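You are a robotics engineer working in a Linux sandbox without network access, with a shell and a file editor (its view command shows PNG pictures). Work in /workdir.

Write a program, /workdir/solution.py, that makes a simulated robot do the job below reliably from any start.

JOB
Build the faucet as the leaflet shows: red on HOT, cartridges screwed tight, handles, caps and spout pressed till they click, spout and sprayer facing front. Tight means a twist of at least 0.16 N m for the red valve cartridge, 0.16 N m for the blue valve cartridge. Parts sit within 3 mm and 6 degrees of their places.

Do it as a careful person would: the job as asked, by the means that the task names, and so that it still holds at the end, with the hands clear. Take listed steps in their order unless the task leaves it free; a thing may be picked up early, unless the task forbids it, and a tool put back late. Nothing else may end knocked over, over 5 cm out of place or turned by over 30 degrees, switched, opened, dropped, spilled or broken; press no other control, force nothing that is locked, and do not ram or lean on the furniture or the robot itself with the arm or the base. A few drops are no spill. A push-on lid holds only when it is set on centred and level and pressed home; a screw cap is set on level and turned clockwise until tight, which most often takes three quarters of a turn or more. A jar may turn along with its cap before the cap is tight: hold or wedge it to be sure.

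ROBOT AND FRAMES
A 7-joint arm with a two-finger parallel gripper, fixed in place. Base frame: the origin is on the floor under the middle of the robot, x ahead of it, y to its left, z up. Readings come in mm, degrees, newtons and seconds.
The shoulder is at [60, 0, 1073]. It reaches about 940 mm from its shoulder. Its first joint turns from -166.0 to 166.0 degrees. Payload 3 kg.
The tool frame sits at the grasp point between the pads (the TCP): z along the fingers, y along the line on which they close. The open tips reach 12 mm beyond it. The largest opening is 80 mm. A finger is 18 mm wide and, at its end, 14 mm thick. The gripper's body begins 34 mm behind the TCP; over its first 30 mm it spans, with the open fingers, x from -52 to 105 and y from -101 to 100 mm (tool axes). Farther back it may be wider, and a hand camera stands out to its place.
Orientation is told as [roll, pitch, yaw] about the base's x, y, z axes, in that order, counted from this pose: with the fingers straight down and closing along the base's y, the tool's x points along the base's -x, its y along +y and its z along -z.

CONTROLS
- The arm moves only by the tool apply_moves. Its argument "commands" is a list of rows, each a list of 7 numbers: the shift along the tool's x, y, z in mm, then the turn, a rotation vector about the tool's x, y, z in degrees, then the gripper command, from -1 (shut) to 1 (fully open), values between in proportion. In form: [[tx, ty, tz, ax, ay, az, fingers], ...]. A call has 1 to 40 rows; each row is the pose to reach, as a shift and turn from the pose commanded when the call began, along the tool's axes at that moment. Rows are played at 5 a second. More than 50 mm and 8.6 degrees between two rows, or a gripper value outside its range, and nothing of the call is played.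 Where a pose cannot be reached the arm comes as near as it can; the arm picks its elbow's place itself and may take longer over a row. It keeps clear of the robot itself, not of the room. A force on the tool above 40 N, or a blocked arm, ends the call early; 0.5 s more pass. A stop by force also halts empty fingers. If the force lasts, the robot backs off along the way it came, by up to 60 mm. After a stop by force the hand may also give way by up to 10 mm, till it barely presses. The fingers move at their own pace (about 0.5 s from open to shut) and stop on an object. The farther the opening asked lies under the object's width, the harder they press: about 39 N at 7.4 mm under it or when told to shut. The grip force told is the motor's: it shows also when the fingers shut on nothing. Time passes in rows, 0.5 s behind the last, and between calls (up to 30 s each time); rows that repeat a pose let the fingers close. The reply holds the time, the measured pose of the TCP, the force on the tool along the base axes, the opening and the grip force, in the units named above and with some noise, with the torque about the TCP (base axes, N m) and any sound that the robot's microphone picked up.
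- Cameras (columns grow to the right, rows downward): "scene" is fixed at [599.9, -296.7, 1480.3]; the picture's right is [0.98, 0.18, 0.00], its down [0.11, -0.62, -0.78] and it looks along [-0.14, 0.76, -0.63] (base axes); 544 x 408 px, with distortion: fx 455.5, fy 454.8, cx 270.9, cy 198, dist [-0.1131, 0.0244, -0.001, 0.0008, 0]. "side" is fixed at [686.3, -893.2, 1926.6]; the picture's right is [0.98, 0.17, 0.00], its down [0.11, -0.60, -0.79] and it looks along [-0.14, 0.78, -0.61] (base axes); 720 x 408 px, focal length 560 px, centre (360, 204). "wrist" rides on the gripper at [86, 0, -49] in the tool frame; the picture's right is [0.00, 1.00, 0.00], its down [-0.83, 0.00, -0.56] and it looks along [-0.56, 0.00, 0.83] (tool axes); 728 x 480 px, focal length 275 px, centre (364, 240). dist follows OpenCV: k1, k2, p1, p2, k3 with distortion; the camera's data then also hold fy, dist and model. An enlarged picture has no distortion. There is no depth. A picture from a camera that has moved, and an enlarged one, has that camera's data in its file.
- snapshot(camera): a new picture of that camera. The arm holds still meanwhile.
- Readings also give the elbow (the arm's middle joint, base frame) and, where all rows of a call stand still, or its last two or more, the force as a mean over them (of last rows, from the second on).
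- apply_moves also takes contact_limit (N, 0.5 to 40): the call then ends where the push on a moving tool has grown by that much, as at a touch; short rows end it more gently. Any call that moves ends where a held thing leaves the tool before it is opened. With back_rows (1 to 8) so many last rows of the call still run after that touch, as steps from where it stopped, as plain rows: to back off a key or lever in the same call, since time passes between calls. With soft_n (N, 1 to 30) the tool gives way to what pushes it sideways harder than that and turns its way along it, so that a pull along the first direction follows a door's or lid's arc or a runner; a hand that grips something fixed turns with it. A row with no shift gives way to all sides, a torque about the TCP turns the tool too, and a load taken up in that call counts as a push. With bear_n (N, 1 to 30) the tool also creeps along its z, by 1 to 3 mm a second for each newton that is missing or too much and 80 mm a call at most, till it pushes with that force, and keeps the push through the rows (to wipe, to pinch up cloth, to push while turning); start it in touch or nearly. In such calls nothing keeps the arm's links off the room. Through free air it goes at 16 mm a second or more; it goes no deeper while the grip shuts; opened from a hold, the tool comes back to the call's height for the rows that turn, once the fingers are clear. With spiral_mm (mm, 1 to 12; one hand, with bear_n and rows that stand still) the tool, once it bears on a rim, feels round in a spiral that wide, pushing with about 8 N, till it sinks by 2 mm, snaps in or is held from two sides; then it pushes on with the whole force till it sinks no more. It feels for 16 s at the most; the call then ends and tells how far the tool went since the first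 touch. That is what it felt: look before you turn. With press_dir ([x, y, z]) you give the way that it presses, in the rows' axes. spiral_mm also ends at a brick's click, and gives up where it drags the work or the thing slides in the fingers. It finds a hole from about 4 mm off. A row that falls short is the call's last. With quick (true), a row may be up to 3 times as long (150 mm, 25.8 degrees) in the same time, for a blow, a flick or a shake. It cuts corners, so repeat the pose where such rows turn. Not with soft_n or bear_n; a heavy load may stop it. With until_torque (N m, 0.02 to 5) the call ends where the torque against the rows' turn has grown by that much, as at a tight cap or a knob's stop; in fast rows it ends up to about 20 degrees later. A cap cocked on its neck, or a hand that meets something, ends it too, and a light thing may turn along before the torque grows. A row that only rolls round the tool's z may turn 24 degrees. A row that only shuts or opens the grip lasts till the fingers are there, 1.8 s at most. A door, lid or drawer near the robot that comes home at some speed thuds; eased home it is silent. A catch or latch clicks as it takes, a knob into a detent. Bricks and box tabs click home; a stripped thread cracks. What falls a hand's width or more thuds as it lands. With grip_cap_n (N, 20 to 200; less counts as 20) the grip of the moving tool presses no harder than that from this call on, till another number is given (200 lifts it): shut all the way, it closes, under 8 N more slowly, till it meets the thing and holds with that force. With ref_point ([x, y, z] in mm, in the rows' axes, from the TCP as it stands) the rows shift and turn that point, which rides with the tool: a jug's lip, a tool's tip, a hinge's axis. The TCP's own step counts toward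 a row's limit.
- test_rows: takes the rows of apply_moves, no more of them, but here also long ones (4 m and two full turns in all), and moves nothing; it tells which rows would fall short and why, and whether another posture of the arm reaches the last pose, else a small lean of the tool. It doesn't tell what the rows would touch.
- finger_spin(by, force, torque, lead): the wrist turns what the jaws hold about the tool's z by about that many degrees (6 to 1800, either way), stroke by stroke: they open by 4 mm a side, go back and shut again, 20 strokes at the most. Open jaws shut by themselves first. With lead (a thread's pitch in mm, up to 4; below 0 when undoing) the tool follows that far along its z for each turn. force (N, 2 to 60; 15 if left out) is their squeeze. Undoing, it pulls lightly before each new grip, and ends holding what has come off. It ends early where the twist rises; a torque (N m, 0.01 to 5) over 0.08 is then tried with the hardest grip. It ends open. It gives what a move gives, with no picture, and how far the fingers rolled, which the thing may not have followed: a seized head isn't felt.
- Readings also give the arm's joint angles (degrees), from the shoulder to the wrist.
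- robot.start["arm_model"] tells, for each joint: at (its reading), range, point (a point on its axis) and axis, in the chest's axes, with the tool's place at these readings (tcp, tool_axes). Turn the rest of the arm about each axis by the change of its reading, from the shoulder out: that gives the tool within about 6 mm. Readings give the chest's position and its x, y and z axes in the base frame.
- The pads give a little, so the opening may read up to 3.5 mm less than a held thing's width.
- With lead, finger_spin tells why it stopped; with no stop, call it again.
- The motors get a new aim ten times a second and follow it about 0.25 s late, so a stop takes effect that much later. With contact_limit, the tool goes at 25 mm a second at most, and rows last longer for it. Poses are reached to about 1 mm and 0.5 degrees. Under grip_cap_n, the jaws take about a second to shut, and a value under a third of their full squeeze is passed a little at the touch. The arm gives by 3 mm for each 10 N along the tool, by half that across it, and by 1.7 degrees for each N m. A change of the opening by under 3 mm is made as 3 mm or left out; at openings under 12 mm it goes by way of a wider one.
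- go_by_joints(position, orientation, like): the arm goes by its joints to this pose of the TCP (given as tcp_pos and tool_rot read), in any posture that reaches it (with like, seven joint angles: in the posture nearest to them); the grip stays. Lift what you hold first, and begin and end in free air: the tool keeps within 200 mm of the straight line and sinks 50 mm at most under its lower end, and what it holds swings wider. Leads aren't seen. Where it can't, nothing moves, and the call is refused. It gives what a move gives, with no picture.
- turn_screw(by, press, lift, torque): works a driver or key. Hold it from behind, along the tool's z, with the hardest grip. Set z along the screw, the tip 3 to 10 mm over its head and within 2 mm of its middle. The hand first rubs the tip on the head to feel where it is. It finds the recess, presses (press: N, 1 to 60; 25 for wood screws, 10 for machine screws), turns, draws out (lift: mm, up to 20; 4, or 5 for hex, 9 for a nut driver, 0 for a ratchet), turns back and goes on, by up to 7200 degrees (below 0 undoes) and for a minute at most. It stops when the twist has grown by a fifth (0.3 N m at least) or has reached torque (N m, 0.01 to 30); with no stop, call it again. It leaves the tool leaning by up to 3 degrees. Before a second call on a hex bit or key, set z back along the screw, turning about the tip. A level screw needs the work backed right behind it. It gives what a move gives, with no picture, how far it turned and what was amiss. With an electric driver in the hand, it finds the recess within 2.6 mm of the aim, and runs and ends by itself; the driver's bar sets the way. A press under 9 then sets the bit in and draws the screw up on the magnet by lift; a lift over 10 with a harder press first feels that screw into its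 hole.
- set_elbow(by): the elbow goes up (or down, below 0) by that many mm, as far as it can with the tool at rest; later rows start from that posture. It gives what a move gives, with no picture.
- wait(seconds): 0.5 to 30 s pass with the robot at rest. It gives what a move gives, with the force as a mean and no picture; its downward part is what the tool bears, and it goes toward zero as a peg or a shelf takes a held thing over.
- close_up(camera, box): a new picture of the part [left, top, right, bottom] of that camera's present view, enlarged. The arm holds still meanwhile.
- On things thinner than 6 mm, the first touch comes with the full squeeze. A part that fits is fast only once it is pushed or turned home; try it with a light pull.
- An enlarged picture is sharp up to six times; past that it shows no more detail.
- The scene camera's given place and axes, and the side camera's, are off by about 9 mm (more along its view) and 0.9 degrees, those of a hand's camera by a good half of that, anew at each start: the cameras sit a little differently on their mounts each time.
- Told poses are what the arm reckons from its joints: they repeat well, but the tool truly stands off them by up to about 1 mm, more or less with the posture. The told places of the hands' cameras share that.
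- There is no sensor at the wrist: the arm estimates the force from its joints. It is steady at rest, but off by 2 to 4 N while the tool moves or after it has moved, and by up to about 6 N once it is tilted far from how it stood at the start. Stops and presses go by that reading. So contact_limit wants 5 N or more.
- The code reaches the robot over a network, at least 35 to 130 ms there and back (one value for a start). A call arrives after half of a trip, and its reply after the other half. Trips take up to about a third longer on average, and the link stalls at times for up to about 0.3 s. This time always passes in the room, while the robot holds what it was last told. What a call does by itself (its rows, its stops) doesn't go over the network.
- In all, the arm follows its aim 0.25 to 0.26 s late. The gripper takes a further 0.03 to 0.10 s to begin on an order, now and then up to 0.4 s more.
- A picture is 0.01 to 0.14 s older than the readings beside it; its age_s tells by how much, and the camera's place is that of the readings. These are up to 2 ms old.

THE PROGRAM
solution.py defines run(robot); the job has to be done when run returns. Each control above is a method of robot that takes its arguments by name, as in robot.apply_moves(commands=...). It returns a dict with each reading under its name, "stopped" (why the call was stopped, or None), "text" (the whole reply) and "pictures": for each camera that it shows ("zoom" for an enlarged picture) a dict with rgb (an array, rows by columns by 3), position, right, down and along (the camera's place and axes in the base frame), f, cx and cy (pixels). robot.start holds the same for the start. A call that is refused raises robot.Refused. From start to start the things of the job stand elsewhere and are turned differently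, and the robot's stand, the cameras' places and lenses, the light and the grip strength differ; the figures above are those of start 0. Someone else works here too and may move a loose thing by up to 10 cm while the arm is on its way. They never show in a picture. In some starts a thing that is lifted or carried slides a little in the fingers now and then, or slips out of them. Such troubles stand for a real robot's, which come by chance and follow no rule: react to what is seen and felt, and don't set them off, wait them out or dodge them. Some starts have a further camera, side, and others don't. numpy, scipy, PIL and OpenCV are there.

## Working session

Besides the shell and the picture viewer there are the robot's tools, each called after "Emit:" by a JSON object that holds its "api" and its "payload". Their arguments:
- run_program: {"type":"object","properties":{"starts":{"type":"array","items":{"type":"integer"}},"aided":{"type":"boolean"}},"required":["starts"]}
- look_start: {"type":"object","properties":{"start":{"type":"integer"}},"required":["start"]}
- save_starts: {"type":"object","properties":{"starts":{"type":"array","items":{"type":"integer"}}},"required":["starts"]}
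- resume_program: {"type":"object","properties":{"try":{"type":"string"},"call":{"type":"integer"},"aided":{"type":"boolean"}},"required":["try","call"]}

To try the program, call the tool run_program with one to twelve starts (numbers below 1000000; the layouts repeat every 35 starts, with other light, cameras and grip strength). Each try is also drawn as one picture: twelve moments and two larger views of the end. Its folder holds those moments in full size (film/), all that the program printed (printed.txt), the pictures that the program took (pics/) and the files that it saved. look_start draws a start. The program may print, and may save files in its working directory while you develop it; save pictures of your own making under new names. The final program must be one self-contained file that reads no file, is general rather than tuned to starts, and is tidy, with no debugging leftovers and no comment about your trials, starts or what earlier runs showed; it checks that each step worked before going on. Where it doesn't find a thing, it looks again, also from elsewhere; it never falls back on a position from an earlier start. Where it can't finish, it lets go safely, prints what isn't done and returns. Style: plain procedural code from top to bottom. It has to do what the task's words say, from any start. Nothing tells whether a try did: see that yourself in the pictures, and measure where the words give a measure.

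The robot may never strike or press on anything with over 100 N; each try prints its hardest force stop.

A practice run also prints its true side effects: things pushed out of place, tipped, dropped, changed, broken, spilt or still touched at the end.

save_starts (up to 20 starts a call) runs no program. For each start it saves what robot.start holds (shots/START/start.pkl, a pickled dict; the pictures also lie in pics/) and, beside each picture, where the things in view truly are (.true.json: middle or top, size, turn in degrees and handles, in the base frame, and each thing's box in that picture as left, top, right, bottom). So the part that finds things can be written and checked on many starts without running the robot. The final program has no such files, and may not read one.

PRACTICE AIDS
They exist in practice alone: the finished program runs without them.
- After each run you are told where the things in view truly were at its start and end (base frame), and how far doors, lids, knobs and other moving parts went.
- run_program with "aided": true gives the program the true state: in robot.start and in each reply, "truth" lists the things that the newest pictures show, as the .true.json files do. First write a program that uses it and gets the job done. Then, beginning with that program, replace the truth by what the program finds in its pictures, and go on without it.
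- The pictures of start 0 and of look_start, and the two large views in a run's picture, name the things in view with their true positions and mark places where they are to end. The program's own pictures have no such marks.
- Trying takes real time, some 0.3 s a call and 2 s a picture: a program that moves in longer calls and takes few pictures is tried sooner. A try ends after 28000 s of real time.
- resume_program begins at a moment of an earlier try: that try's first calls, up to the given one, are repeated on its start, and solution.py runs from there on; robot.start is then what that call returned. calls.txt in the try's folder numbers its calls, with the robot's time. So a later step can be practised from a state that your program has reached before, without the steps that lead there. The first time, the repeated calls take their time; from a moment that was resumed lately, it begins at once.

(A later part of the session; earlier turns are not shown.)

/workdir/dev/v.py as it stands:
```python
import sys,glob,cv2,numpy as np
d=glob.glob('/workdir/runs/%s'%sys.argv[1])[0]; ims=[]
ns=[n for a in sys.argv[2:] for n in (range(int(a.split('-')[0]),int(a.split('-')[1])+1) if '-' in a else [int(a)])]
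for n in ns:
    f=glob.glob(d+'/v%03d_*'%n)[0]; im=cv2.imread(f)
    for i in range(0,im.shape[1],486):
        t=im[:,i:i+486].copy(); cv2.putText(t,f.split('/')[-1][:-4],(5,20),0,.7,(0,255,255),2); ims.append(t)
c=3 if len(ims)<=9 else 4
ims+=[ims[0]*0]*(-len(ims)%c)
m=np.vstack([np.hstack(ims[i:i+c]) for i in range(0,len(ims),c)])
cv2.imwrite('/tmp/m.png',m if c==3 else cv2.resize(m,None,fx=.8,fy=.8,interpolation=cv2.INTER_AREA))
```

Emit:
{"api": "run_program", "payload": {"starts": [72,76,77,48,49,50,51,52,53,54,55,56]}}

```text
start 72: the program ran to its end; ended at 834 s after 413 calls; force stops 0; side effects: none; picture: runs/029_start72/film.png
truly, at the start (base frame, mm): faucet body middle [394.0, 472.0, 792.0], turned -46.0 degrees; valve cover middle [298.0, 769.0, 765.0], turned 6.0 degrees; valve cover middle [490.0, 513.0, 770.0], turned 155.0 degrees; spout collar middle [414.0, 622.0, 761.0], turned -9.0 degrees; side sprayer middle [669.0, 265.0, 808.0], turned -46.0 degrees; red valve cartridge middle [255.0, 671.0, 778.0], turned -46.0 degrees; red ringed handle middle [148.0, 545.0, 771.0], turned -46.0 degrees; red index cap middle [199.0, 496.0, 759.0], turned -41.0 degrees; blue valve cartridge middle [591.0, 328.0, 778.0], turned -46.0 degrees; blue ringed handle middle [462.0, 223.0, 771.0], turned -46.0 degrees; blue index cap middle [389.0, 298.0, 759.0], turned -46.0 degrees; gooseneck spout middle [163.0, 736.0, 860.0], turned -46.0 degrees; gray kit board middle [366.0, 444.0, 763.0], turned -46.0 degrees
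truly, at the end (base frame, mm): faucet body middle [394.0, 471.0, 792.0], turned -46.0 degrees; valve cover middle [301.0, 568.0, 806.0], turned 128.0 degrees; valve cover middle [439.0, 424.0, 806.0], turned -169.0 degrees; spout collar middle [370.0, 496.0, 797.0], turned 27.0 degrees; side sprayer middle [486.0, 365.0, 830.0], turned -45.0 degrees; red valve cartridge middle [300.0, 568.0, 815.0], turned -95.0 degrees; red ringed handle middle [300.0, 568.0, 844.0], turned -60.0 degrees; red index cap middle [300.0, 568.0, 863.0], turned -47.0 degrees; blue valve cartridge middle [439.0, 424.0, 815.0], turned 17.0 degrees; blue ringed handle middle [439.0, 424.0, 844.0], turned -26.0 degrees; blue index cap middle [439.0, 424.0, 863.0], turned -41.0 degrees; gooseneck spout middle [329.0, 456.0, 916.0], turned -45.0 degrees; gray kit board middle [366.0, 444.0, 763.0], turned -46.0 degrees

start 76: the program ran to its end; ended at 982 s after 457 calls; force stops 0; side effects: none; picture: runs/029_start76/film.png
truly, at the start (base frame, mm): faucet body middle [531.0, 484.0, 792.0], turned -45.0 degrees; valve cover middle [297.0, 843.0, 770.0], turned 98.0 degrees; valve cover middle [477.0, 280.0, 770.0], turned -157.0 degrees; spout collar middle [247.0, 463.0, 757.0], turned 84.0 degrees; side sprayer middle [808.0, 281.0, 808.0], turned -45.0 degrees; red valve cartridge middle [387.0, 659.0, 767.0], turned -112.0 degrees; red ringed handle middle [283.0, 555.0, 771.0], turned -45.0 degrees; red index cap middle [321.0, 522.0, 759.0], turned 142.0 degrees; blue valve cartridge middle [729.0, 343.0, 778.0], turned -45.0 degrees; blue ringed handle middle [607.0, 251.0, 771.0], turned 160.0 degrees; blue index cap middle [527.0, 311.0, 759.0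], turned -45.0 degrees; gooseneck spout middle [296.0, 745.0, 860.0], turned -45.0 degrees
truly, at the end (base frame, mm): faucet body middle [530.0, 484.0, 792.0], turned -45.0 degrees; valve cover middle [435.0, 580.0, 806.0], turned 77.0 degrees; valve cover middle [576.0, 439.0, 806.0], turned -152.0 degrees; spout collar middle [506.0, 509.0, 797.0], turned -68.0 degrees; side sprayer middle [624.0, 380.0, 830.0], turned -45.0 degrees; red valve cartridge middle [435.0, 580.0, 815.0], turned -123.0 degrees; red ringed handle middle [435.0, 580.0, 844.0], turned -70.0 degrees; red index cap middle [435.0, 580.0, 863.0], turned 136.0 degrees; blue valve cartridge middle [576.0, 438.0, 815.0], turned -1.0 degrees; blue ringed handle middle [576.0, 438.0, 844.0], turned 175.0 degrees; blue index cap middle [576.0, 438.0, 863.0], turned -40.0 degrees; gooseneck spout middle [465.0, 469.0, 916.0], turned -46.0 degrees; gray kit board middle [503.0, 456.0, 763.0], turned -45.0 degrees

start 77: the program ran to its end; ended at 1042 s after 481 calls; force stops 0; side effects: none; picture: runs/029_start77/film.png
truly, at the start (base frame, mm): faucet body middle [521.0, 623.0, 792.0], turned 131.0 degrees; valve cover middle [254.0, 493.0, 770.0], turned -94.0 degrees; valve cover middle [343.0, 377.0, 765.0], turned -105.0 degrees; spout collar middle [427.0, 348.0, 761.0], turned 8.0 degrees; side sprayer middle [747.0, 372.0, 808.0], turned -43.0 degrees; red valve cartridge middle [317.0, 762.0, 778.0], turned -43.0 degrees; red ringed handle middle [214.0, 632.0, 771.0], turned -43.0 degrees; red index cap middle [291.0, 559.0, 759.0], turned -43.0 degrees; blue valve cartridge middle [654.0, 460.0, 766.0], turned 139.0 degrees; blue ringed handle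 middle [538.0, 337.0, 771.0], turned 30.0 degrees; blue index cap middle [481.0, 385.0, 759.0], turned 166.0 degrees; gooseneck spout middle [222.0, 823.0, 860.0], turned -44.0 degrees
truly, at the end (base frame, mm): faucet body middle [521.0, 622.0, 792.0], turned 131.0 degrees; valve cover middle [478.0, 672.0, 806.0], turned 26.0 degrees; valve cover middle [608.0, 521.0, 806.0], turned 159.0 degrees; spout collar middle [544.0, 595.0, 797.0], turned 134.0 degrees; side sprayer middle [435.0, 734.0, 830.0], turned 132.0 degrees; red valve cartridge middle [609.0, 520.0, 815.0], turned -114.0 degrees; red ringed handle middle [609.0, 520.0, 844.0], turned -78.0 degrees; red index cap middle [609.0, 520.0, 863.0], turned -70.0 degrees; blue valve cartridge middle [478.0, 672.0, 815.0], turned 116.0 degrees; blue ringed handle middle [478.0, 672.0, 844.0], turned -20.0 degrees; blue index cap middle [478.0, 672.0, 863.0], turned 90.0 degrees; gooseneck spout middle [587.0, 633.0, 916.0], turned 130.0 degrees; gray kit board middle [437.0, 539.0, 763.0], turned -43.0 degrees

start 48: the program ran to its end; ended at 907 s after 419 calls; force stops 0; side effects: none; picture: runs/029_start48/film.png
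truly, at the start (base frame, mm): faucet body middle [664.0, 43.0, 792.0], turned 109.0 degrees; valve cover middle [417.0, 40.0, 765.0], turned 83.0 degrees; valve cover middle [634.0, -365.0, 770.0], turned 1.0 degrees; spout collar middle [608.0, 299.0, 761.0], turned 88.0 degrees; side sprayer middle [683.0, -294.0, 808.0], turned -91.0 degrees; red valve cartridge middle [680.0, 286.0, 778.0], turned -91.0 degrees; red ringed handle middle [515.0, 273.0, 771.0], turned -91.0 degrees; red index cap middle [528.0, 189.0, 759.0], turned 103.0 degrees; blue valve cartridge middle [662.0, -163.0, 766.0], turned -23.0 degrees; blue ringed handle middle [508.0, -177.0, 771.0], turned -91.0 degrees; blue index cap middle [516.0, -119.0, 759.0], turned 59.0 degrees; gooseneck spout middle [661.0, 396.0, 860.0], turned -91.0 degrees; gray kit board middle [596.0, 47.0, 763.0], turned -91.0 degrees
truly, at the end (base frame, mm): faucet body middle [664.0, 43.0, 792.0], turned 109.0 degrees; valve cover middle [644.0, 104.0, 806.0], turned 119.0 degrees; valve cover middle [707.0, -85.0, 806.0], turned 70.0 degrees; spout collar middle [675.0, 10.0, 797.0], turned -31.0 degrees; side sprayer middle [627.0, 179.0, 830.0], turned 110.0 degrees; red valve cartridge middle [707.0, -85.0, 815.0], turned -167.0 degrees; red ringed handle middle [707.0, -85.0, 844.0], turned -131.0 degrees; red index cap middle [707.0, -85.0, 863.0], turned 89.0 degrees; blue valve cartridge middle [643.0, 105.0, 815.0], turned -127.0 degrees; blue ringed handle middle [643.0, 105.0, 844.0], turned -46.0 degrees; blue index cap middle [643.0, 105.0, 863.0], turned 85.0 degrees; gooseneck spout middle [729.0, 28.0, 916.0], turned 109.0 degrees; gray kit board middle [596.0, 47.0, 763.0], turned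 -91.0 degrees

start 49: the program ran to its end; ended at 750 s after 389 calls; force stops 0; side effects: none; picture: runs/029_start49/film.png
truly, at the start (base frame, mm): faucet body middle [509.0, 445.0, 792.0], turned -45.0 degrees; valve cover middle [485.0, 328.0, 770.0], turned -20.0 degrees; valve cover middle [629.0, 251.0, 770.0], turned -46.0 degrees; spout collar middle [551.0, 572.0, 761.0], turned -143.0 degrees; side sprayer middle [786.0, 242.0, 808.0], turned -45.0 degrees; red valve cartridge middle [368.0, 643.0, 778.0], turned -45.0 degrees; red ringed handle middle [262.0, 516.0, 771.0], turned -45.0 degrees; red index cap middle [336.0, 442.0, 759.0], turned -45.0 degrees; blue valve cartridge middle [707.0, 304.0, 778.0], turned -45.0 degrees; blue ringed handle middle [580.0, 198.0, 771.0], turned -45.0 degrees; blue index cap middle [547.0, 251.0, 759.0], turned 128.0 degrees; gooseneck spout middle [275.0, 707.0, 860.0], turned -45.0 degrees
truly, at the end (base frame, mm): faucet body middle [509.0, 445.0, 792.0], turned -45.0 degrees; valve cover middle [413.0, 540.0, 806.0], turned 15.0 degrees; valve cover middle [555.0, 399.0, 806.0], turned -111.0 degrees; spout collar middle [485.0, 469.0, 797.0], turned -78.0 degrees; side sprayer middle [603.0, 341.0, 830.0], turned -45.0 degrees; red valve cartridge middle [413.0, 540.0, 815.0], turned -95.0 degrees; red ringed handle middle [413.0, 540.0, 844.0], turned -56.0 degrees; red index cap middle [413.0, 540.0, 863.0], turned -46.0 degrees; blue valve cartridge middle [555.0, 399.0, 815.0], turned -1.0 degrees; blue ringed handle middle [555.0, 399.0, 844.0], turned -25.0 degrees; blue index cap middle [555.0, 399.0, 863.0], turned 139.0 degrees; gooseneck spout middle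 [444.0, 430.0, 916.0], turned -45.0 degrees; gray kit board middle [481.0, 417.0, 763.0], turned -45.0 degrees

start 50: the program ran to its end; ended at 855 s after 418 calls; force stops 0; side effects: none; picture: runs/029_start50/film.png
truly, at the start (base frame, mm): faucet body middle [597.0, 548.0, 792.0], turned -43.0 degrees; valve cover middle [194.0, 592.0, 770.0], turned 92.0 degrees; valve cover middle [510.0, 435.0, 770.0], turned -128.0 degrees; spout collar middle [221.0, 493.0, 757.0], turned -125.0 degrees; side sprayer middle [806.0, 283.0, 808.0], turned -45.0 degrees; red valve cartridge middle [388.0, 686.0, 778.0], turned -45.0 degrees; red ringed handle middle [281.0, 576.0, 771.0], turned -24.0 degrees; red index cap middle [356.0, 485.0, 759.0], turned -45.0 degrees; blue valve cartridge middle [727.0, 346.0, 778.0], turned -45.0 degrees; blue ringed handle middle [599.0, 240.0, 771.0], turned -45.0 degrees; blue index cap middle [525.0, 314.0, 759.0], turned -45.0 degrees; gooseneck spout middle [296.0, 750.0, 860.0], turned -45.0 degrees; gray kit board middle [501.0, 459.0, 763.0], turned -45.0 degrees
truly, at the end (base frame, mm): faucet body middle [597.0, 548.0, 792.0], turned -43.0 degrees; valve cover middle [644.0, 504.0, 806.0], turned 38.0 degrees; valve cover middle [499.0, 640.0, 806.0], turned -103.0 degrees; spout collar middle [571.0, 571.0, 797.0], turned 84.0 degrees; side sprayer middle [693.0, 446.0, 830.0], turned -43.0 degrees; red valve cartridge middle [498.0, 640.0, 815.0], turned -114.0 degrees; red ringed handle middle [498.0, 640.0, 844.0], turned -40.0 degrees; red index cap middle [498.0, 640.0, 863.0], turned -81.0 degrees; blue valve cartridge middle [644.0, 503.0, 815.0], turned -16.0 degrees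; blue ringed handle middle [644.0, 503.0, 844.0], turned -30.0 degrees; blue index cap middle [644.0, 503.0, 863.0], turned -41.0 degrees; gooseneck spout middle [533.0, 530.0, 916.0], turned -43.0 degrees; gray kit board middle [501.0, 460.0, 763.0], turned -45.0 degrees

start 51: the program ran to its end; ended at 819 s after 415 calls; force stops 0; side effects: none; picture: runs/029_start51/film.png
truly, at the start (base frame, mm): faucet body middle [497.0, 416.0, 792.0], turned -45.0 degrees; valve cover middle [194.0, 599.0, 770.0], turned 117.0 degrees; valve cover middle [729.0, 176.0, 770.0], turned -80.0 degrees; spout collar middle [396.0, 340.0, 761.0], turned 1.0 degrees; side sprayer middle [777.0, 236.0, 808.0], turned -47.0 degrees; red valve cartridge middle [372.0, 651.0, 778.0], turned -47.0 degrees; red ringed handle middle [262.0, 527.0, 771.0], turned -47.0 degrees; red index cap middle [334.0, 450.0, 759.0], turned -47.0 degrees; blue valve cartridge middle [700.0, 300.0, 778.0], turned -47.0 degrees; blue ringed handle middle [569.0, 198.0, 771.0], turned -47.0 degrees; blue index cap middle [525.0, 229.0, 759.0], turned -113.0 degrees; gooseneck spout middle [282.0, 717.0, 860.0], turned -47.0 degrees; gray kit board middle [478.0, 421.0, 763.0], turned -47.0 degrees
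truly, at the end (base frame, mm): faucet body middle [497.0, 416.0, 792.0], turned -45.0 degrees; valve cover middle [402.0, 511.0, 806.0], turned 122.0 degrees; valve cover middle [543.0, 370.0, 806.0], turned 25.0 degrees; spout collar middle [472.0, 441.0, 797.0], turned -43.0 degrees; side sprayer middle [592.0, 311.0, 830.0], turned -43.0 degrees; red valve cartridge middle [402.0, 511.0, 815.0], turned -102.0 degrees; red ringed handle middle [402.0, 511.0, 844.0], turned -47.0 degrees; red index cap middle [402.0, 511.0, 863.0], turned -32.0 degrees; blue valve cartridge middle [543.0, 370.0, 815.0], turned 24.0 degrees; blue ringed handle middle [543.0, 370.0, 844.0], turned -32.0 degrees; blue index cap middle [543.0, 370.0, 863.0], turned 49.0 degrees; gooseneck spout middle [432.0, 400.0, 916.0], turned -45.0 degrees; gray kit board middle [478.0, 421.0, 763.0], turned -47.0 degrees

start 52: the program ran to its end; ended at 1376 s after 689 calls; force stops 0; side effects: none; picture: runs/029_start52/film.png
truly, at the start (base frame, mm): faucet body middle [468.0, 540.0, 792.0], turned -45.0 degrees; valve cover middle [575.0, 589.0, 770.0], turned -89.0 degrees; valve cover middle [632.0, 214.0, 770.0], turned -129.0 degrees; spout collar middle [345.0, 444.0, 761.0], turned 125.0 degrees; side sprayer middle [744.0, 334.0, 808.0], turned -45.0 degrees; red valve cartridge middle [328.0, 739.0, 778.0], turned -45.0 degrees; red ringed handle middle [221.0, 612.0, 771.0], turned -45.0 degrees; red index cap middle [253.0, 573.0, 759.0], turned 47.0 degrees; blue valve cartridge middle [665.0, 397.0, 778.0], turned -45.0 degrees; blue ringed handle middle [537.0, 292.0, 771.0], turned -45.0 degrees; blue index cap middle [459.0, 350.0, 759.0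], turned -27.0 degrees; gooseneck spout middle [236.0, 803.0, 860.0], turned -46.0 degrees; gray kit board middle [440.0, 512.0, 763.0], turned -45.0 degrees
truly, at the end (base frame, mm): faucet body middle [468.0, 540.0, 792.0], turned -45.0 degrees; valve cover middle [374.0, 636.0, 806.0], turned -55.0 degrees; valve cover middle [513.0, 494.0, 806.0], turned -98.0 degrees; spout collar middle [444.0, 564.0, 797.0], turned 165.0 degrees; side sprayer middle [561.0, 435.0, 830.0], turned -45.0 degrees; red valve cartridge middle [373.0, 636.0, 815.0], turned -175.0 degrees; red ringed handle middle [373.0, 636.0, 844.0], turned -56.0 degrees; red index cap middle [373.0, 636.0, 863.0], turned 36.0 degrees; blue valve cartridge middle [514.0, 494.0, 815.0], turned -55.0 degrees; blue ringed handle middle [514.0, 494.0, 844.0], turned -31.0 degrees; blue index cap middle [514.0, 494.0, 863.0], turned -21.0 degrees; gooseneck spout middle [403.0, 525.0, 916.0], turned -45.0 degrees; gray kit board middle [440.0, 512.0, 763.0], turned -45.0 degrees

start 53: the program ran to its end; ended at 850 s after 426 calls; force stops 0; side effects: none; picture: runs/029_start53/film.png
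truly, at the start (base frame, mm): faucet body middle [714.0, -10.0, 792.0], turned -91.0 degrees; valve cover middle [567.0, 5.0, 770.0], turned 104.0 degrees; valve cover middle [810.0, -183.0, 770.0], turned -116.0 degrees; spout collar middle [637.0, -330.0, 761.0], turned 45.0 degrees; side sprayer middle [760.0, -351.0, 808.0], turned -91.0 degrees; red valve cartridge middle [759.0, 229.0, 778.0], turned -91.0 degrees; red ringed handle middle [594.0, 217.0, 771.0], turned -91.0 degrees; red index cap middle [581.0, 115.0, 759.0], turned 116.0 degrees; blue valve cartridge middle [750.0, -251.0, 778.0], turned -91.0 degrees; blue ringed handle middle [585.0, -233.0, 771.0], turned -91.0 degrees; blue index cap middle [587.0, -128.0, 759.0], turned -91.0 degrees; gooseneck spout middle [740.0, 340.0, 860.0], turned -91.0 degrees; gray kit board middle [674.0, -10.0, 763.0], turned -91.0 degrees
truly, at the end (base frame, mm): faucet body middle [714.0, -10.0, 792.0], turned -91.0 degrees; valve cover middle [716.0, 125.0, 806.0], turned 125.0 degrees; valve cover middle [713.0, -75.0, 806.0], turned -145.0 degrees; spout collar middle [714.0, 25.0, 797.0], turned 119.0 degrees; side sprayer middle [703.0, -150.0, 830.0], turned -91.0 degrees; red valve cartridge middle [716.0, 125.0, 815.0], turned -141.0 degrees; red ringed handle middle [716.0, 125.0, 844.0], turned -100.0 degrees; red index cap middle [716.0, 125.0, 863.0], turned 114.0 degrees; blue valve cartridge middle [712.0, -75.0, 815.0], turned -48.0 degrees; blue ringed handle middle [712.0, -75.0, 844.0], turned -46.0 degrees; blue index cap middle [712.0, -75.0, 863.0], turned -83.0 degrees; gooseneck spout middle [657.0, 25.0, 916.0], turned -91.0 degrees; gray kit board middle [675.0, -10.0,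 763.0], turned -91.0 degrees

start 54: the program ran to its end; ended at 1025 s after 530 calls; force stops 0; side effects: none; picture: runs/029_start54/film.png
truly, at the start (base frame, mm): faucet body middle [416.0, -500.0, 792.0], turned -142.0 degrees; valve cover middle [322.0, -227.0, 770.0], turned -158.0 degrees; valve cover middle [231.0, -783.0, 766.0], turned 36.0 degrees; spout collar middle [270.0, -335.0, 761.0], turned 103.0 degrees; side sprayer middle [142.0, -752.0, 808.0], turned -134.0 degrees; red valve cartridge middle [538.0, -328.0, 778.0], turned -134.0 degrees; red ringed handle middle [409.0, -224.0, 771.0], turned -134.0 degrees; red index cap middle [336.0, -299.0, 759.0], turned -134.0 degrees; blue valve cartridge middle [203.0, -672.0, 778.0], turned -134.0 degrees; blue ringed handle middle [106.0, -563.0, 771.0], turned -122.0 degrees; blue index cap middle [168.0, -471.0, 759.0], turned -134.0 degrees; gooseneck spout middle [600.0, -234.0, 860.0], turned -134.0 degrees; gray kit board middle [313.0, -444.0, 763.0], turned -134.0 degrees; faucet leaflet middle [521.0, -669.0, 873.0], turned -135.0 degrees
truly, at the end (base frame, mm): faucet body middle [416.0, -500.0, 792.0], turned -142.0 degrees; valve cover middle [522.0, -417.0, 806.0], turned -153.0 degrees; valve cover middle [364.0, -540.0, 806.0], turned 86.0 degrees; spout collar middle [444.0, -478.0, 797.0], turned -120.0 degrees; side sprayer middle [301.0, -580.0, 830.0], turned -143.0 degrees; red valve cartridge middle [522.0, -417.0, 815.0], turned 160.0 degrees; red ringed handle middle [522.0, -417.0, 844.0], turned -144.0 degrees; red index cap middle [522.0, -417.0, 863.0], turned -127.0 degrees; blue valve cartridge middle [365.0, -540.0, 815.0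], turned -104.0 degrees; blue ringed handle middle [365.0, -540.0, 844.0], turned -97.0 degrees; blue index cap middle [365.0, -540.0, 863.0], turned -120.0 degrees; gooseneck spout middle [409.0, -433.0, 916.0], turned -142.0 degrees; gray kit board middle [313.0, -444.0, 763.0], turned -134.0 degrees

start 55: the program ran to its end; ended at 1054 s after 478 calls; force stops 0; side effects: none; picture: runs/029_start55/film.png
truly, at the start (base frame, mm): faucet body middle [615.0, -122.0, 792.0], turned -95.0 degrees; valve cover middle [676.0, 107.0, 770.0], turned 155.0 degrees; valve cover middle [713.0, -391.0, 763.0], turned 19.0 degrees; spout collar middle [352.0, -209.0, 759.0], turned -106.0 degrees; side sprayer middle [616.0, -477.0, 808.0], turned -90.0 degrees; red valve cartridge middle [594.0, 122.0, 767.0], turned 108.0 degrees; red ringed handle middle [446.0, 99.0, 771.0], turned -58.0 degrees; red index cap middle [438.0, -17.0, 759.0], turned -90.0 degrees; blue valve cartridge middle [604.0, -377.0, 778.0], turned -90.0 degrees; blue ringed handle middle [439.0, -362.0, 771.0], turned -90.0 degrees; blue index cap middle [439.0, -257.0, 759.0], turned -90.0 degrees; gooseneck spout middle [582.0, 214.0, 860.0], turned -90.0 degrees
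truly, at the end (base frame, mm): faucet body middle [614.0, -122.0, 792.0], turned -95.0 degrees; valve cover middle [625.0, 13.0, 806.0], turned 175.0 degrees; valve cover middle [609.0, -187.0, 806.0], turned 108.0 degrees; spout collar middle [617.0, -87.0, 797.0], turned 0.0 degrees; side sprayer middle [594.0, -261.0, 830.0], turned -94.0 degrees; red valve cartridge middle [625.0, 13.0, 815.0], turned -73.0 degrees; red ringed handle middle [625.0, 13.0, 844.0], turned -73.0 degrees; red index cap middle [625.0, 13.0, 863.0], turned -66.0 degrees; blue valve cartridge middle [609.0, -187.0, 815.0], turned -62.0 degrees; blue ringed handle middle [609.0, -187.0, 844.0], turned -65.0 degrees; blue index cap middle [609.0, -187.0, 863.0], turned -75.0 degrees; gooseneck spout middle [560.0, -83.0, 916.0], turned -95.0 degrees; gray kit board middle [524.0, -137.0, 763.0], turned -90.0 degrees

start 56: the program ran to its end; ended at 844 s after 414 calls; force stops 0; side effects: none; picture: runs/029_start56/film.png
truly, at the start (base frame, mm): faucet body middle [599.0, -408.0, 792.0], turned -136.0 degrees; valve cover middle [806.0, -194.0, 770.0], turned -34.0 degrees; valve cover middle [467.0, -325.0, 770.0], turned -176.0 degrees; spout collar middle [310.0, -522.0, 761.0], turned -37.0 degrees; side sprayer middle [392.0, -682.0, 808.0], turned -136.0 degrees; red valve cartridge middle [799.0, -269.0, 778.0], turned -136.0 degrees; red ringed handle middle [670.0, -174.0, 771.0], turned 61.0 degrees; red index cap middle [598.0, -235.0, 759.0], turned -136.0 degrees; blue valve cartridge middle [448.0, -634.0, 766.0], turned -32.0 degrees; blue ringed handle middle [351.0, -475.0, 771.0], turned -136.0 degrees; blue index cap middle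 [409.0, -425.0, 759.0], turned -79.0 degrees; gooseneck spout middle [864.0, -177.0, 860.0], turned -136.0 degrees; gray kit board middle [571.0, -379.0, 763.0], turned -136.0 degrees
truly, at the end (base frame, mm): faucet body middle [599.0, -407.0, 792.0], turned -136.0 degrees; valve cover middle [695.0, -313.0, 806.0], turned -135.0 degrees; valve cover middle [552.0, -453.0, 806.0], turned -157.0 degrees; spout collar middle [623.0, -383.0, 797.0], turned 28.0 degrees; side sprayer middle [493.0, -500.0, 830.0], turned -135.0 degrees; red valve cartridge middle [695.0, -313.0, 815.0], turned -157.0 degrees; red ringed handle middle [695.0, -313.0, 844.0], turned 51.0 degrees; red index cap middle [695.0, -313.0, 863.0], turned -141.0 degrees; blue valve cartridge middle [552.0, -453.0, 815.0], turned 172.0 degrees; blue ringed handle middle [552.0, -453.0, 844.0], turned -91.0 degrees; blue index cap middle [552.0, -453.0, 863.0], turned -69.0 degrees; gooseneck spout middle [584.0, -342.0, 916.0], turned -136.0 degrees; gray kit board middle [571.0, -379.0, 763.0], turned -136.0 degrees
```

```bash
cd /workdir; cat runs/029_*/printed.txt; grep -c leant runs/029_*/log.txt | grep -v ":0"; python3 dev/s.py 29 | cut -c1-900
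```

```text
029_start48 t 906.6 END cpu 81 
  [blue cartridge 65 L87] v011_inspect 0.80 t90 | plan blue cartridge c243 lean0 stage | v014_inspect 0.52 t90 | SURVEY | v015_inspect 0.90 t90 | plan blue cartridge c88 lean45 final
  [valve cover 65 L226] v034_inspect 0.66 t23 | v039_hold 0.30 t0 | v043_seated 0.38 t0
  [spout collar -35 L427] sunk 22.9/43.5
029_start49 t 750.1 END cpu 45 
  [spout -35 L427] hold 3.8/0.7 | hold 3.7/1.0
029_start50 t 855.2 END cpu 56 
  [red cap -135 L305] v058_confirm 0.00 t0 | !! the red cap is no longer where it was seen | SURVEY | sunk 5.2/5.5
  [spout collar -35 L412] v077_inspect 0.81 t25 | hold 1.8/4.4
029_start51 t 818.5 END cpu 48 
  [blue cap 65 L349] v067_confirm 0.00 t0 | !! the blue cap is no longer where it was seen | SURVEY | sunk 4.4/5.5
  [spout -35 L461] hold 4.6/2.0 | hold 4.5/1.7
029_start52 t 1376.2 END cpu 149 
  [red cartridge -135 L39] !! the red cartridge slipped out of the fingers | SURVEY | v005_inspect 0.77 t90 | plan red cartridge c228 lean0 stage | v009_inspect 0.80 t90 | plan red cartridge c118 lean23 final
  [blue cartridge 65 L147] !! the blue cartridge slipped out of the fingers | SURVEY | v023_inspect 0.88 t67 | v024_confirm 0.36 t66 | v025_confirm 0.07 t66 | !! the blue cartridge is no longer where it was seen | SURVEY | v026_inspect 0.86 t66 | plan blue cartridge c125 lean15 final | v028_confirm 0.09 t66 | !! the blue cartridge is no longer where it was seen | SURVEY | v029_inspect 0.86 t67 | plan blue cartridge c123 lean19 final | v030_confirm 0.34 t67 | v031_confirm 0.06 t67 | !! the blue cartridge is no longer where it was seen | SURVEY | v032_inspect 0.85 t67 | plan blue cartridge c148 lean15 final | v034_confirm 0.10 t67 | !! the blue cartridge is no longer where it was seen | SURVEY | v035_inspect 0.88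 t67 | plan blue cartridge c135 lean19 final | v036_confirm 0.32 t67 | v037_confirm 0.07 t66 | !! the blue cartridge is no longer where it was seen | SURVEY | v038_inspect 0.87 t67
  [blue handle 65 L632] sunk 12.9/15.6
029_start53 t 849.6 END cpu 71 
  [blue handle 65 L246] !! the blue handle slipped out of the fingers | SURVEY
  [spout -35 L437] hold 8.8/1.4
  [sprayer 140 L482] !! the sprayer slipped out of the fingers | SURVEY
029_start54 t 1025.0 END cpu 79 
  [valve cover 65 L173] v030_inspect 0.65 t26
  [spout collar -35 L380] !! the spout collar is no longer where it was seen | SURVEY | v077_inspect 0.53 t132 | plan spout collar c320 lean17 stage | !! the hand was stopped: stopped in row 3: the force on the tool chang | SURVEY | !! the spout collar slipped out of the fingers | SURVEY | !! the spout collar slipped out of the fingers | SURVEY | !! the spout collar slipped out of the fingers | SURVEY
029_start55 t 1053.7 END cpu 157 
  [red cartridge -135 L42] v001_inspect 0.70 t83 | plan red cartridge c220 lean0 stage | v002_confirm 0.02 t83 | !! the red cartridge is no longer where it was seen | SURVEY | v003_inspect 0.69 t90 | room inf 218.5100620741839 | SWING spout -60 219 | hold 6.5/2.2 | v008_inspect 0.73 t90 | room 204.4286113477715 214.6811043023111 | plan red cartridge c198 lean37 stage
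  [valve cover 65 L258] v041_inspect 0.55 t22 | !! the valve cover slipped out of the fingers | SURVEY
  [spout collar -35 L498] v090_inspect 0.71 t30
029_start56 t 843.6 END cpu 65 
  [blue cartridge 65 L87] v011_inspect 0.78 t90 | plan blue cartridge c271 lean30 stage | v014_inspect 0.75 t90 | plan blue cartridge c80 lean45 final
  [valve cover 65 L207] v041_seated 0.36 t0
  [spout -35 L455] sunk 23.8/24.4
029_start72 t 833.9 END cpu 63 
  [valve cover -135 L144] v021_inspect 0.81 t24 | room inf 92.78069330032183 | SWING spout -30 93 | v026_inspect 0.79 t23
  [valve cover 65 L207] v043_seated 0.41 t0
  [blue handle 65 L288] sunk 12.9/15.6
029_start76 t 981.5 END cpu 97 
  [red cartridge -135 L40] v001_inspect 0.83 t84 | plan red cartridge c121 lean9 final | v002_confirm 0.01 t84 | !! the red cartridge is no longer where it was seen | SURVEY | v003_inspect 0.77 t90 | plan red cartridge c140 lean15 final | sunk 7.4/9.5
  [valve cover -135 L176] room inf 181.46484388067236 | SWING spout 120 181 | room 287.3161243459017 320.2282876803745 | plan valve cover c267 lean60 stage
  [spout collar -35 L476] v086_inspect 0.78 t23 | hold 0.8/4.4
029_start77 t 1041.9 END cpu 108 
  [init] scene 0.11
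  [blue cartridge 65 L92] v011_inspect 0.17 t71 | SURVEY | v012_inspect 0.74 t91 | plan blue cartridge c256 lean1 stage | v015_inspect 0.88 t90 | plan blue cartridge c78 lean30 final | sunk 7.9/9.5
  [valve cover -135 L192] v025_inspect 0.69 t22 | v033_seated 0.37 t1
  [spout -35 L468] plan spout c75 lean17 stage | scene 0.04 | scene 0.05 | hold 5.5/2.1 | scene 0.04 | hold 5.6/1.8 | scene 0.04
  [sprayer 140 L560] SWING sprayer 90 66 | scene 0.06 | scene 0.06
```

```bash
cd /workdir; rm -f /tmp/m.png; python3 dev/v.py 029_start52 23-28 38-40; sed -n '380,620p' runs/029_start54/log.txt | grep -v "^  thing\|^body\|rival" | awk '/^      \./{last=$0; if ($0 ~ /stopped|heard/) print substr($0,1,260); next} {print substr($0,1,160)}' | head -60
```

```text
===== spout collar -35 613.7
   v075_inspect.jpg spout collar score 0.89 foot [ 270.  -335.4  751.6] tilt 0.9 [0.01 0.01 1.  ]
   PLAN spout collar cost 65 grip [ 1.4  0.  19.4] w44 lean 7 final
   v076_confirm.jpg spout collar score 0.81 foot [ 265.6 -339.   751.1] tilt 0.4
TROUBLE the spout collar is no longer where it was seen
   v077_inspect.jpg spout collar score 0.53 foot [ 438.8 -676.2  794.4] tilt 131.6 [-0.5   0.56 -0.66]
   PLAN spout collar cost 320 grip [ 2.5  0.7 10.5] w44 lean 17 stage [  15. -624.  773.] [-127.    0.  127.]
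   v078_confirm.jpg spout collar score 0.44 foot [ 431.6 -666.8  782.1] tilt 45.4
      . apply 9 {'contact_limit': 9} t 687.5 [424.8, -671.7, 821.6] F [1.3, 0.1, -0.4] w 55.8 j [-64  54   1  76  21  46 -38] [-21  46 -39] stopped in row 3: the force on the tool changed by as much as was asked; the commanded pose now lies on the row's line, 
TROUBLE the hand was stopped: stopped in row 3: the force on the tool changed by as much as was asked; the commanded pose now lies on the row's line, as far alo
   v079_inspect.jpg spout collar score 0.78 foot [ 219.3 -374.1  751.3] tilt 0.0 [-0.  0.  1.]
   PLAN spout collar cost 75 grip [ 2.6 -0.7 19.1] w44 lean 15 final
   v080_confirm.jpg spout collar score 0.97 foot [ 219.5 -373.   750.9] tilt 0.5
   v081_confirm.jpg spout collar score 0.71 foot [ 219.7 -373.3  751.5] tilt 0.4
   hold moved [0.6 0.9]
   v082_hold.jpg spout collar score 0.72 foot [ 219.2 -374.7  802. ] tilt 0.9
   placing cost 34.0 lean 16
      . apply 25  t 743.2 [229.0, -381.2, 877.9] F [1.1, -0.9, 0.5] w 0.0 j [ -59    4   -8  144    5   46 -160] [  -4   46 -160] stopped in row 4: the held thing left the tool; the commanded pose is now the measured one ['stopped in row 4: the held thing left
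TROUBLE the spout collar slipped out of the fingers
   elbow aside 93
   v083_inspect.jpg spout collar score 0.78 foot [ 219.9 -375.   751.6] tilt 0.0 [-0.  0.  1.]
   PLAN spout collar cost 74 grip [ 1.3 -0.4 19.4] w44 lean 8 final
   v084_confirm.jpg spout collar score 0.94 foot [ 220.1 -374.   751.1] tilt 0.4
   v085_confirm.jpg spout collar score 0.83 foot [ 220.4 -374.3  751.3] tilt 0.5
      . apply 7  t 798.3 [220.1, -376.7, 803.8] F [1.2, -0.3, -0.3] w 0.0 j [ -65   13   -2  149    5   25 -170] [  -4   25 -169] stopped in row 5: the held thing left the tool; the commanded pose is now the measured one ['stopped in row 5: the held thing left
TROUBLE the spout collar slipped out of the fingers
   elbow aside 82
   v086_inspect.jpg spout collar score 0.79 foot [ 219.6 -376.   751.3] tilt 0.0 [-0.  0.  1.]
   PLAN spout collar cost 96 grip [ 1.  -1.8 16.7] w44 lean 15 final
   v087_confirm.jpg spout collar score 0.69 foot [ 219.3 -375.7  750.6] tilt 0.4
   v088_confirm.jpg spout collar score 0.77 foot [ 219.2 -376.1  750.9] tilt 0.1
      . apply 7  t 852.3 [218.3, -377.2, 799.1] F [-0.4, 0.0, -1.2] w 0.0 j [-61  15  -7 147  31  29  30] [-27  28  34] stopped in row 5: the held thing left the tool; the commanded pose is now the measured one ['stopped in row 5: the held thing left the tool;
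TROUBLE the spout collar slipped out of the fingers
   elbow aside -72
   v089_inspect.jpg spout collar score 0.84 foot [ 220.3 -376.8  751.5] tilt 0.0 [-0.  0.  1.]
   PLAN spout collar cost 83 grip [ 2.7 -0.  19.1] w44 lean 15 final
   v090_confirm.jpg spout collar score 0.94 foot [ 220.4 -375.9  751.2] tilt 0.7
   v091_confirm.jpg spout collar score 0.57 foot [ 220.7 -375.8  751.6] tilt 0.6
   hold moved [0.3 0.4]
   v092_hold.jpg spout collar score 0.61 foot [ 220.8 -376.2  801.1] tilt 0.1
   placing cost 31.0 lean 15
   elbow aside 67
   site moved [-0.21  0.84  0.  ] 0.83
   hold moved [1.  0.5]
   v094_hold.jpg spout collar score 0.87 foot [ 442.3 -480.7  858.9] tilt 0.6
   aim 13.6 0.6 30.0
   site moved [0.03 0.18 0.  ] 0.81
   hold moved [0.7 0.1]
   v096_hold.jpg spout collar score 0.79 foot [ 443.8 -478.3  845.7] tilt 0.3
   aim 0.7 0.3 30.0
   miss [-0.5  0.1]
      . apply 40 {'contact_limit': 6} t 927.9 [444.8, -474.5, 807.1] F [1.0, -0.9, -0.2] w 42.9 j [-36  34 -14 118 -14  24  78] [30 27 88] stopped in row 29: the force on the tool changed by as much as was asked; the commanded pose now lies on the row's line, 
   sunk to 0.1 of 43.5
   v097_seated.jpg spout collar score 0.55 foot [ 443.4 -478.2  787.4] tilt 0.4 [-0.   0.3 -0.2] [ 0.1 -0.4 -0. ]
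===== spout -35 930.3
   v098_inspect.jpg spout score 0.77 foot [ 643.7 -278.7  751.2] tilt 2.4 [-0.03  0.03  1.  ]
   PLAN spout cost 5 grip [  0.  -35.8 205.6] w21 lean 2 final
   v099_confirm.jpg spout score 0.91 foot [ 642.8 -278.2  751.3] tilt 2.3
   v100_confirm.jpg spout score 0.89 foot [ 643.5 -278.1  752. ] tilt 2.5
   hold moved [1.8 0.7]
```

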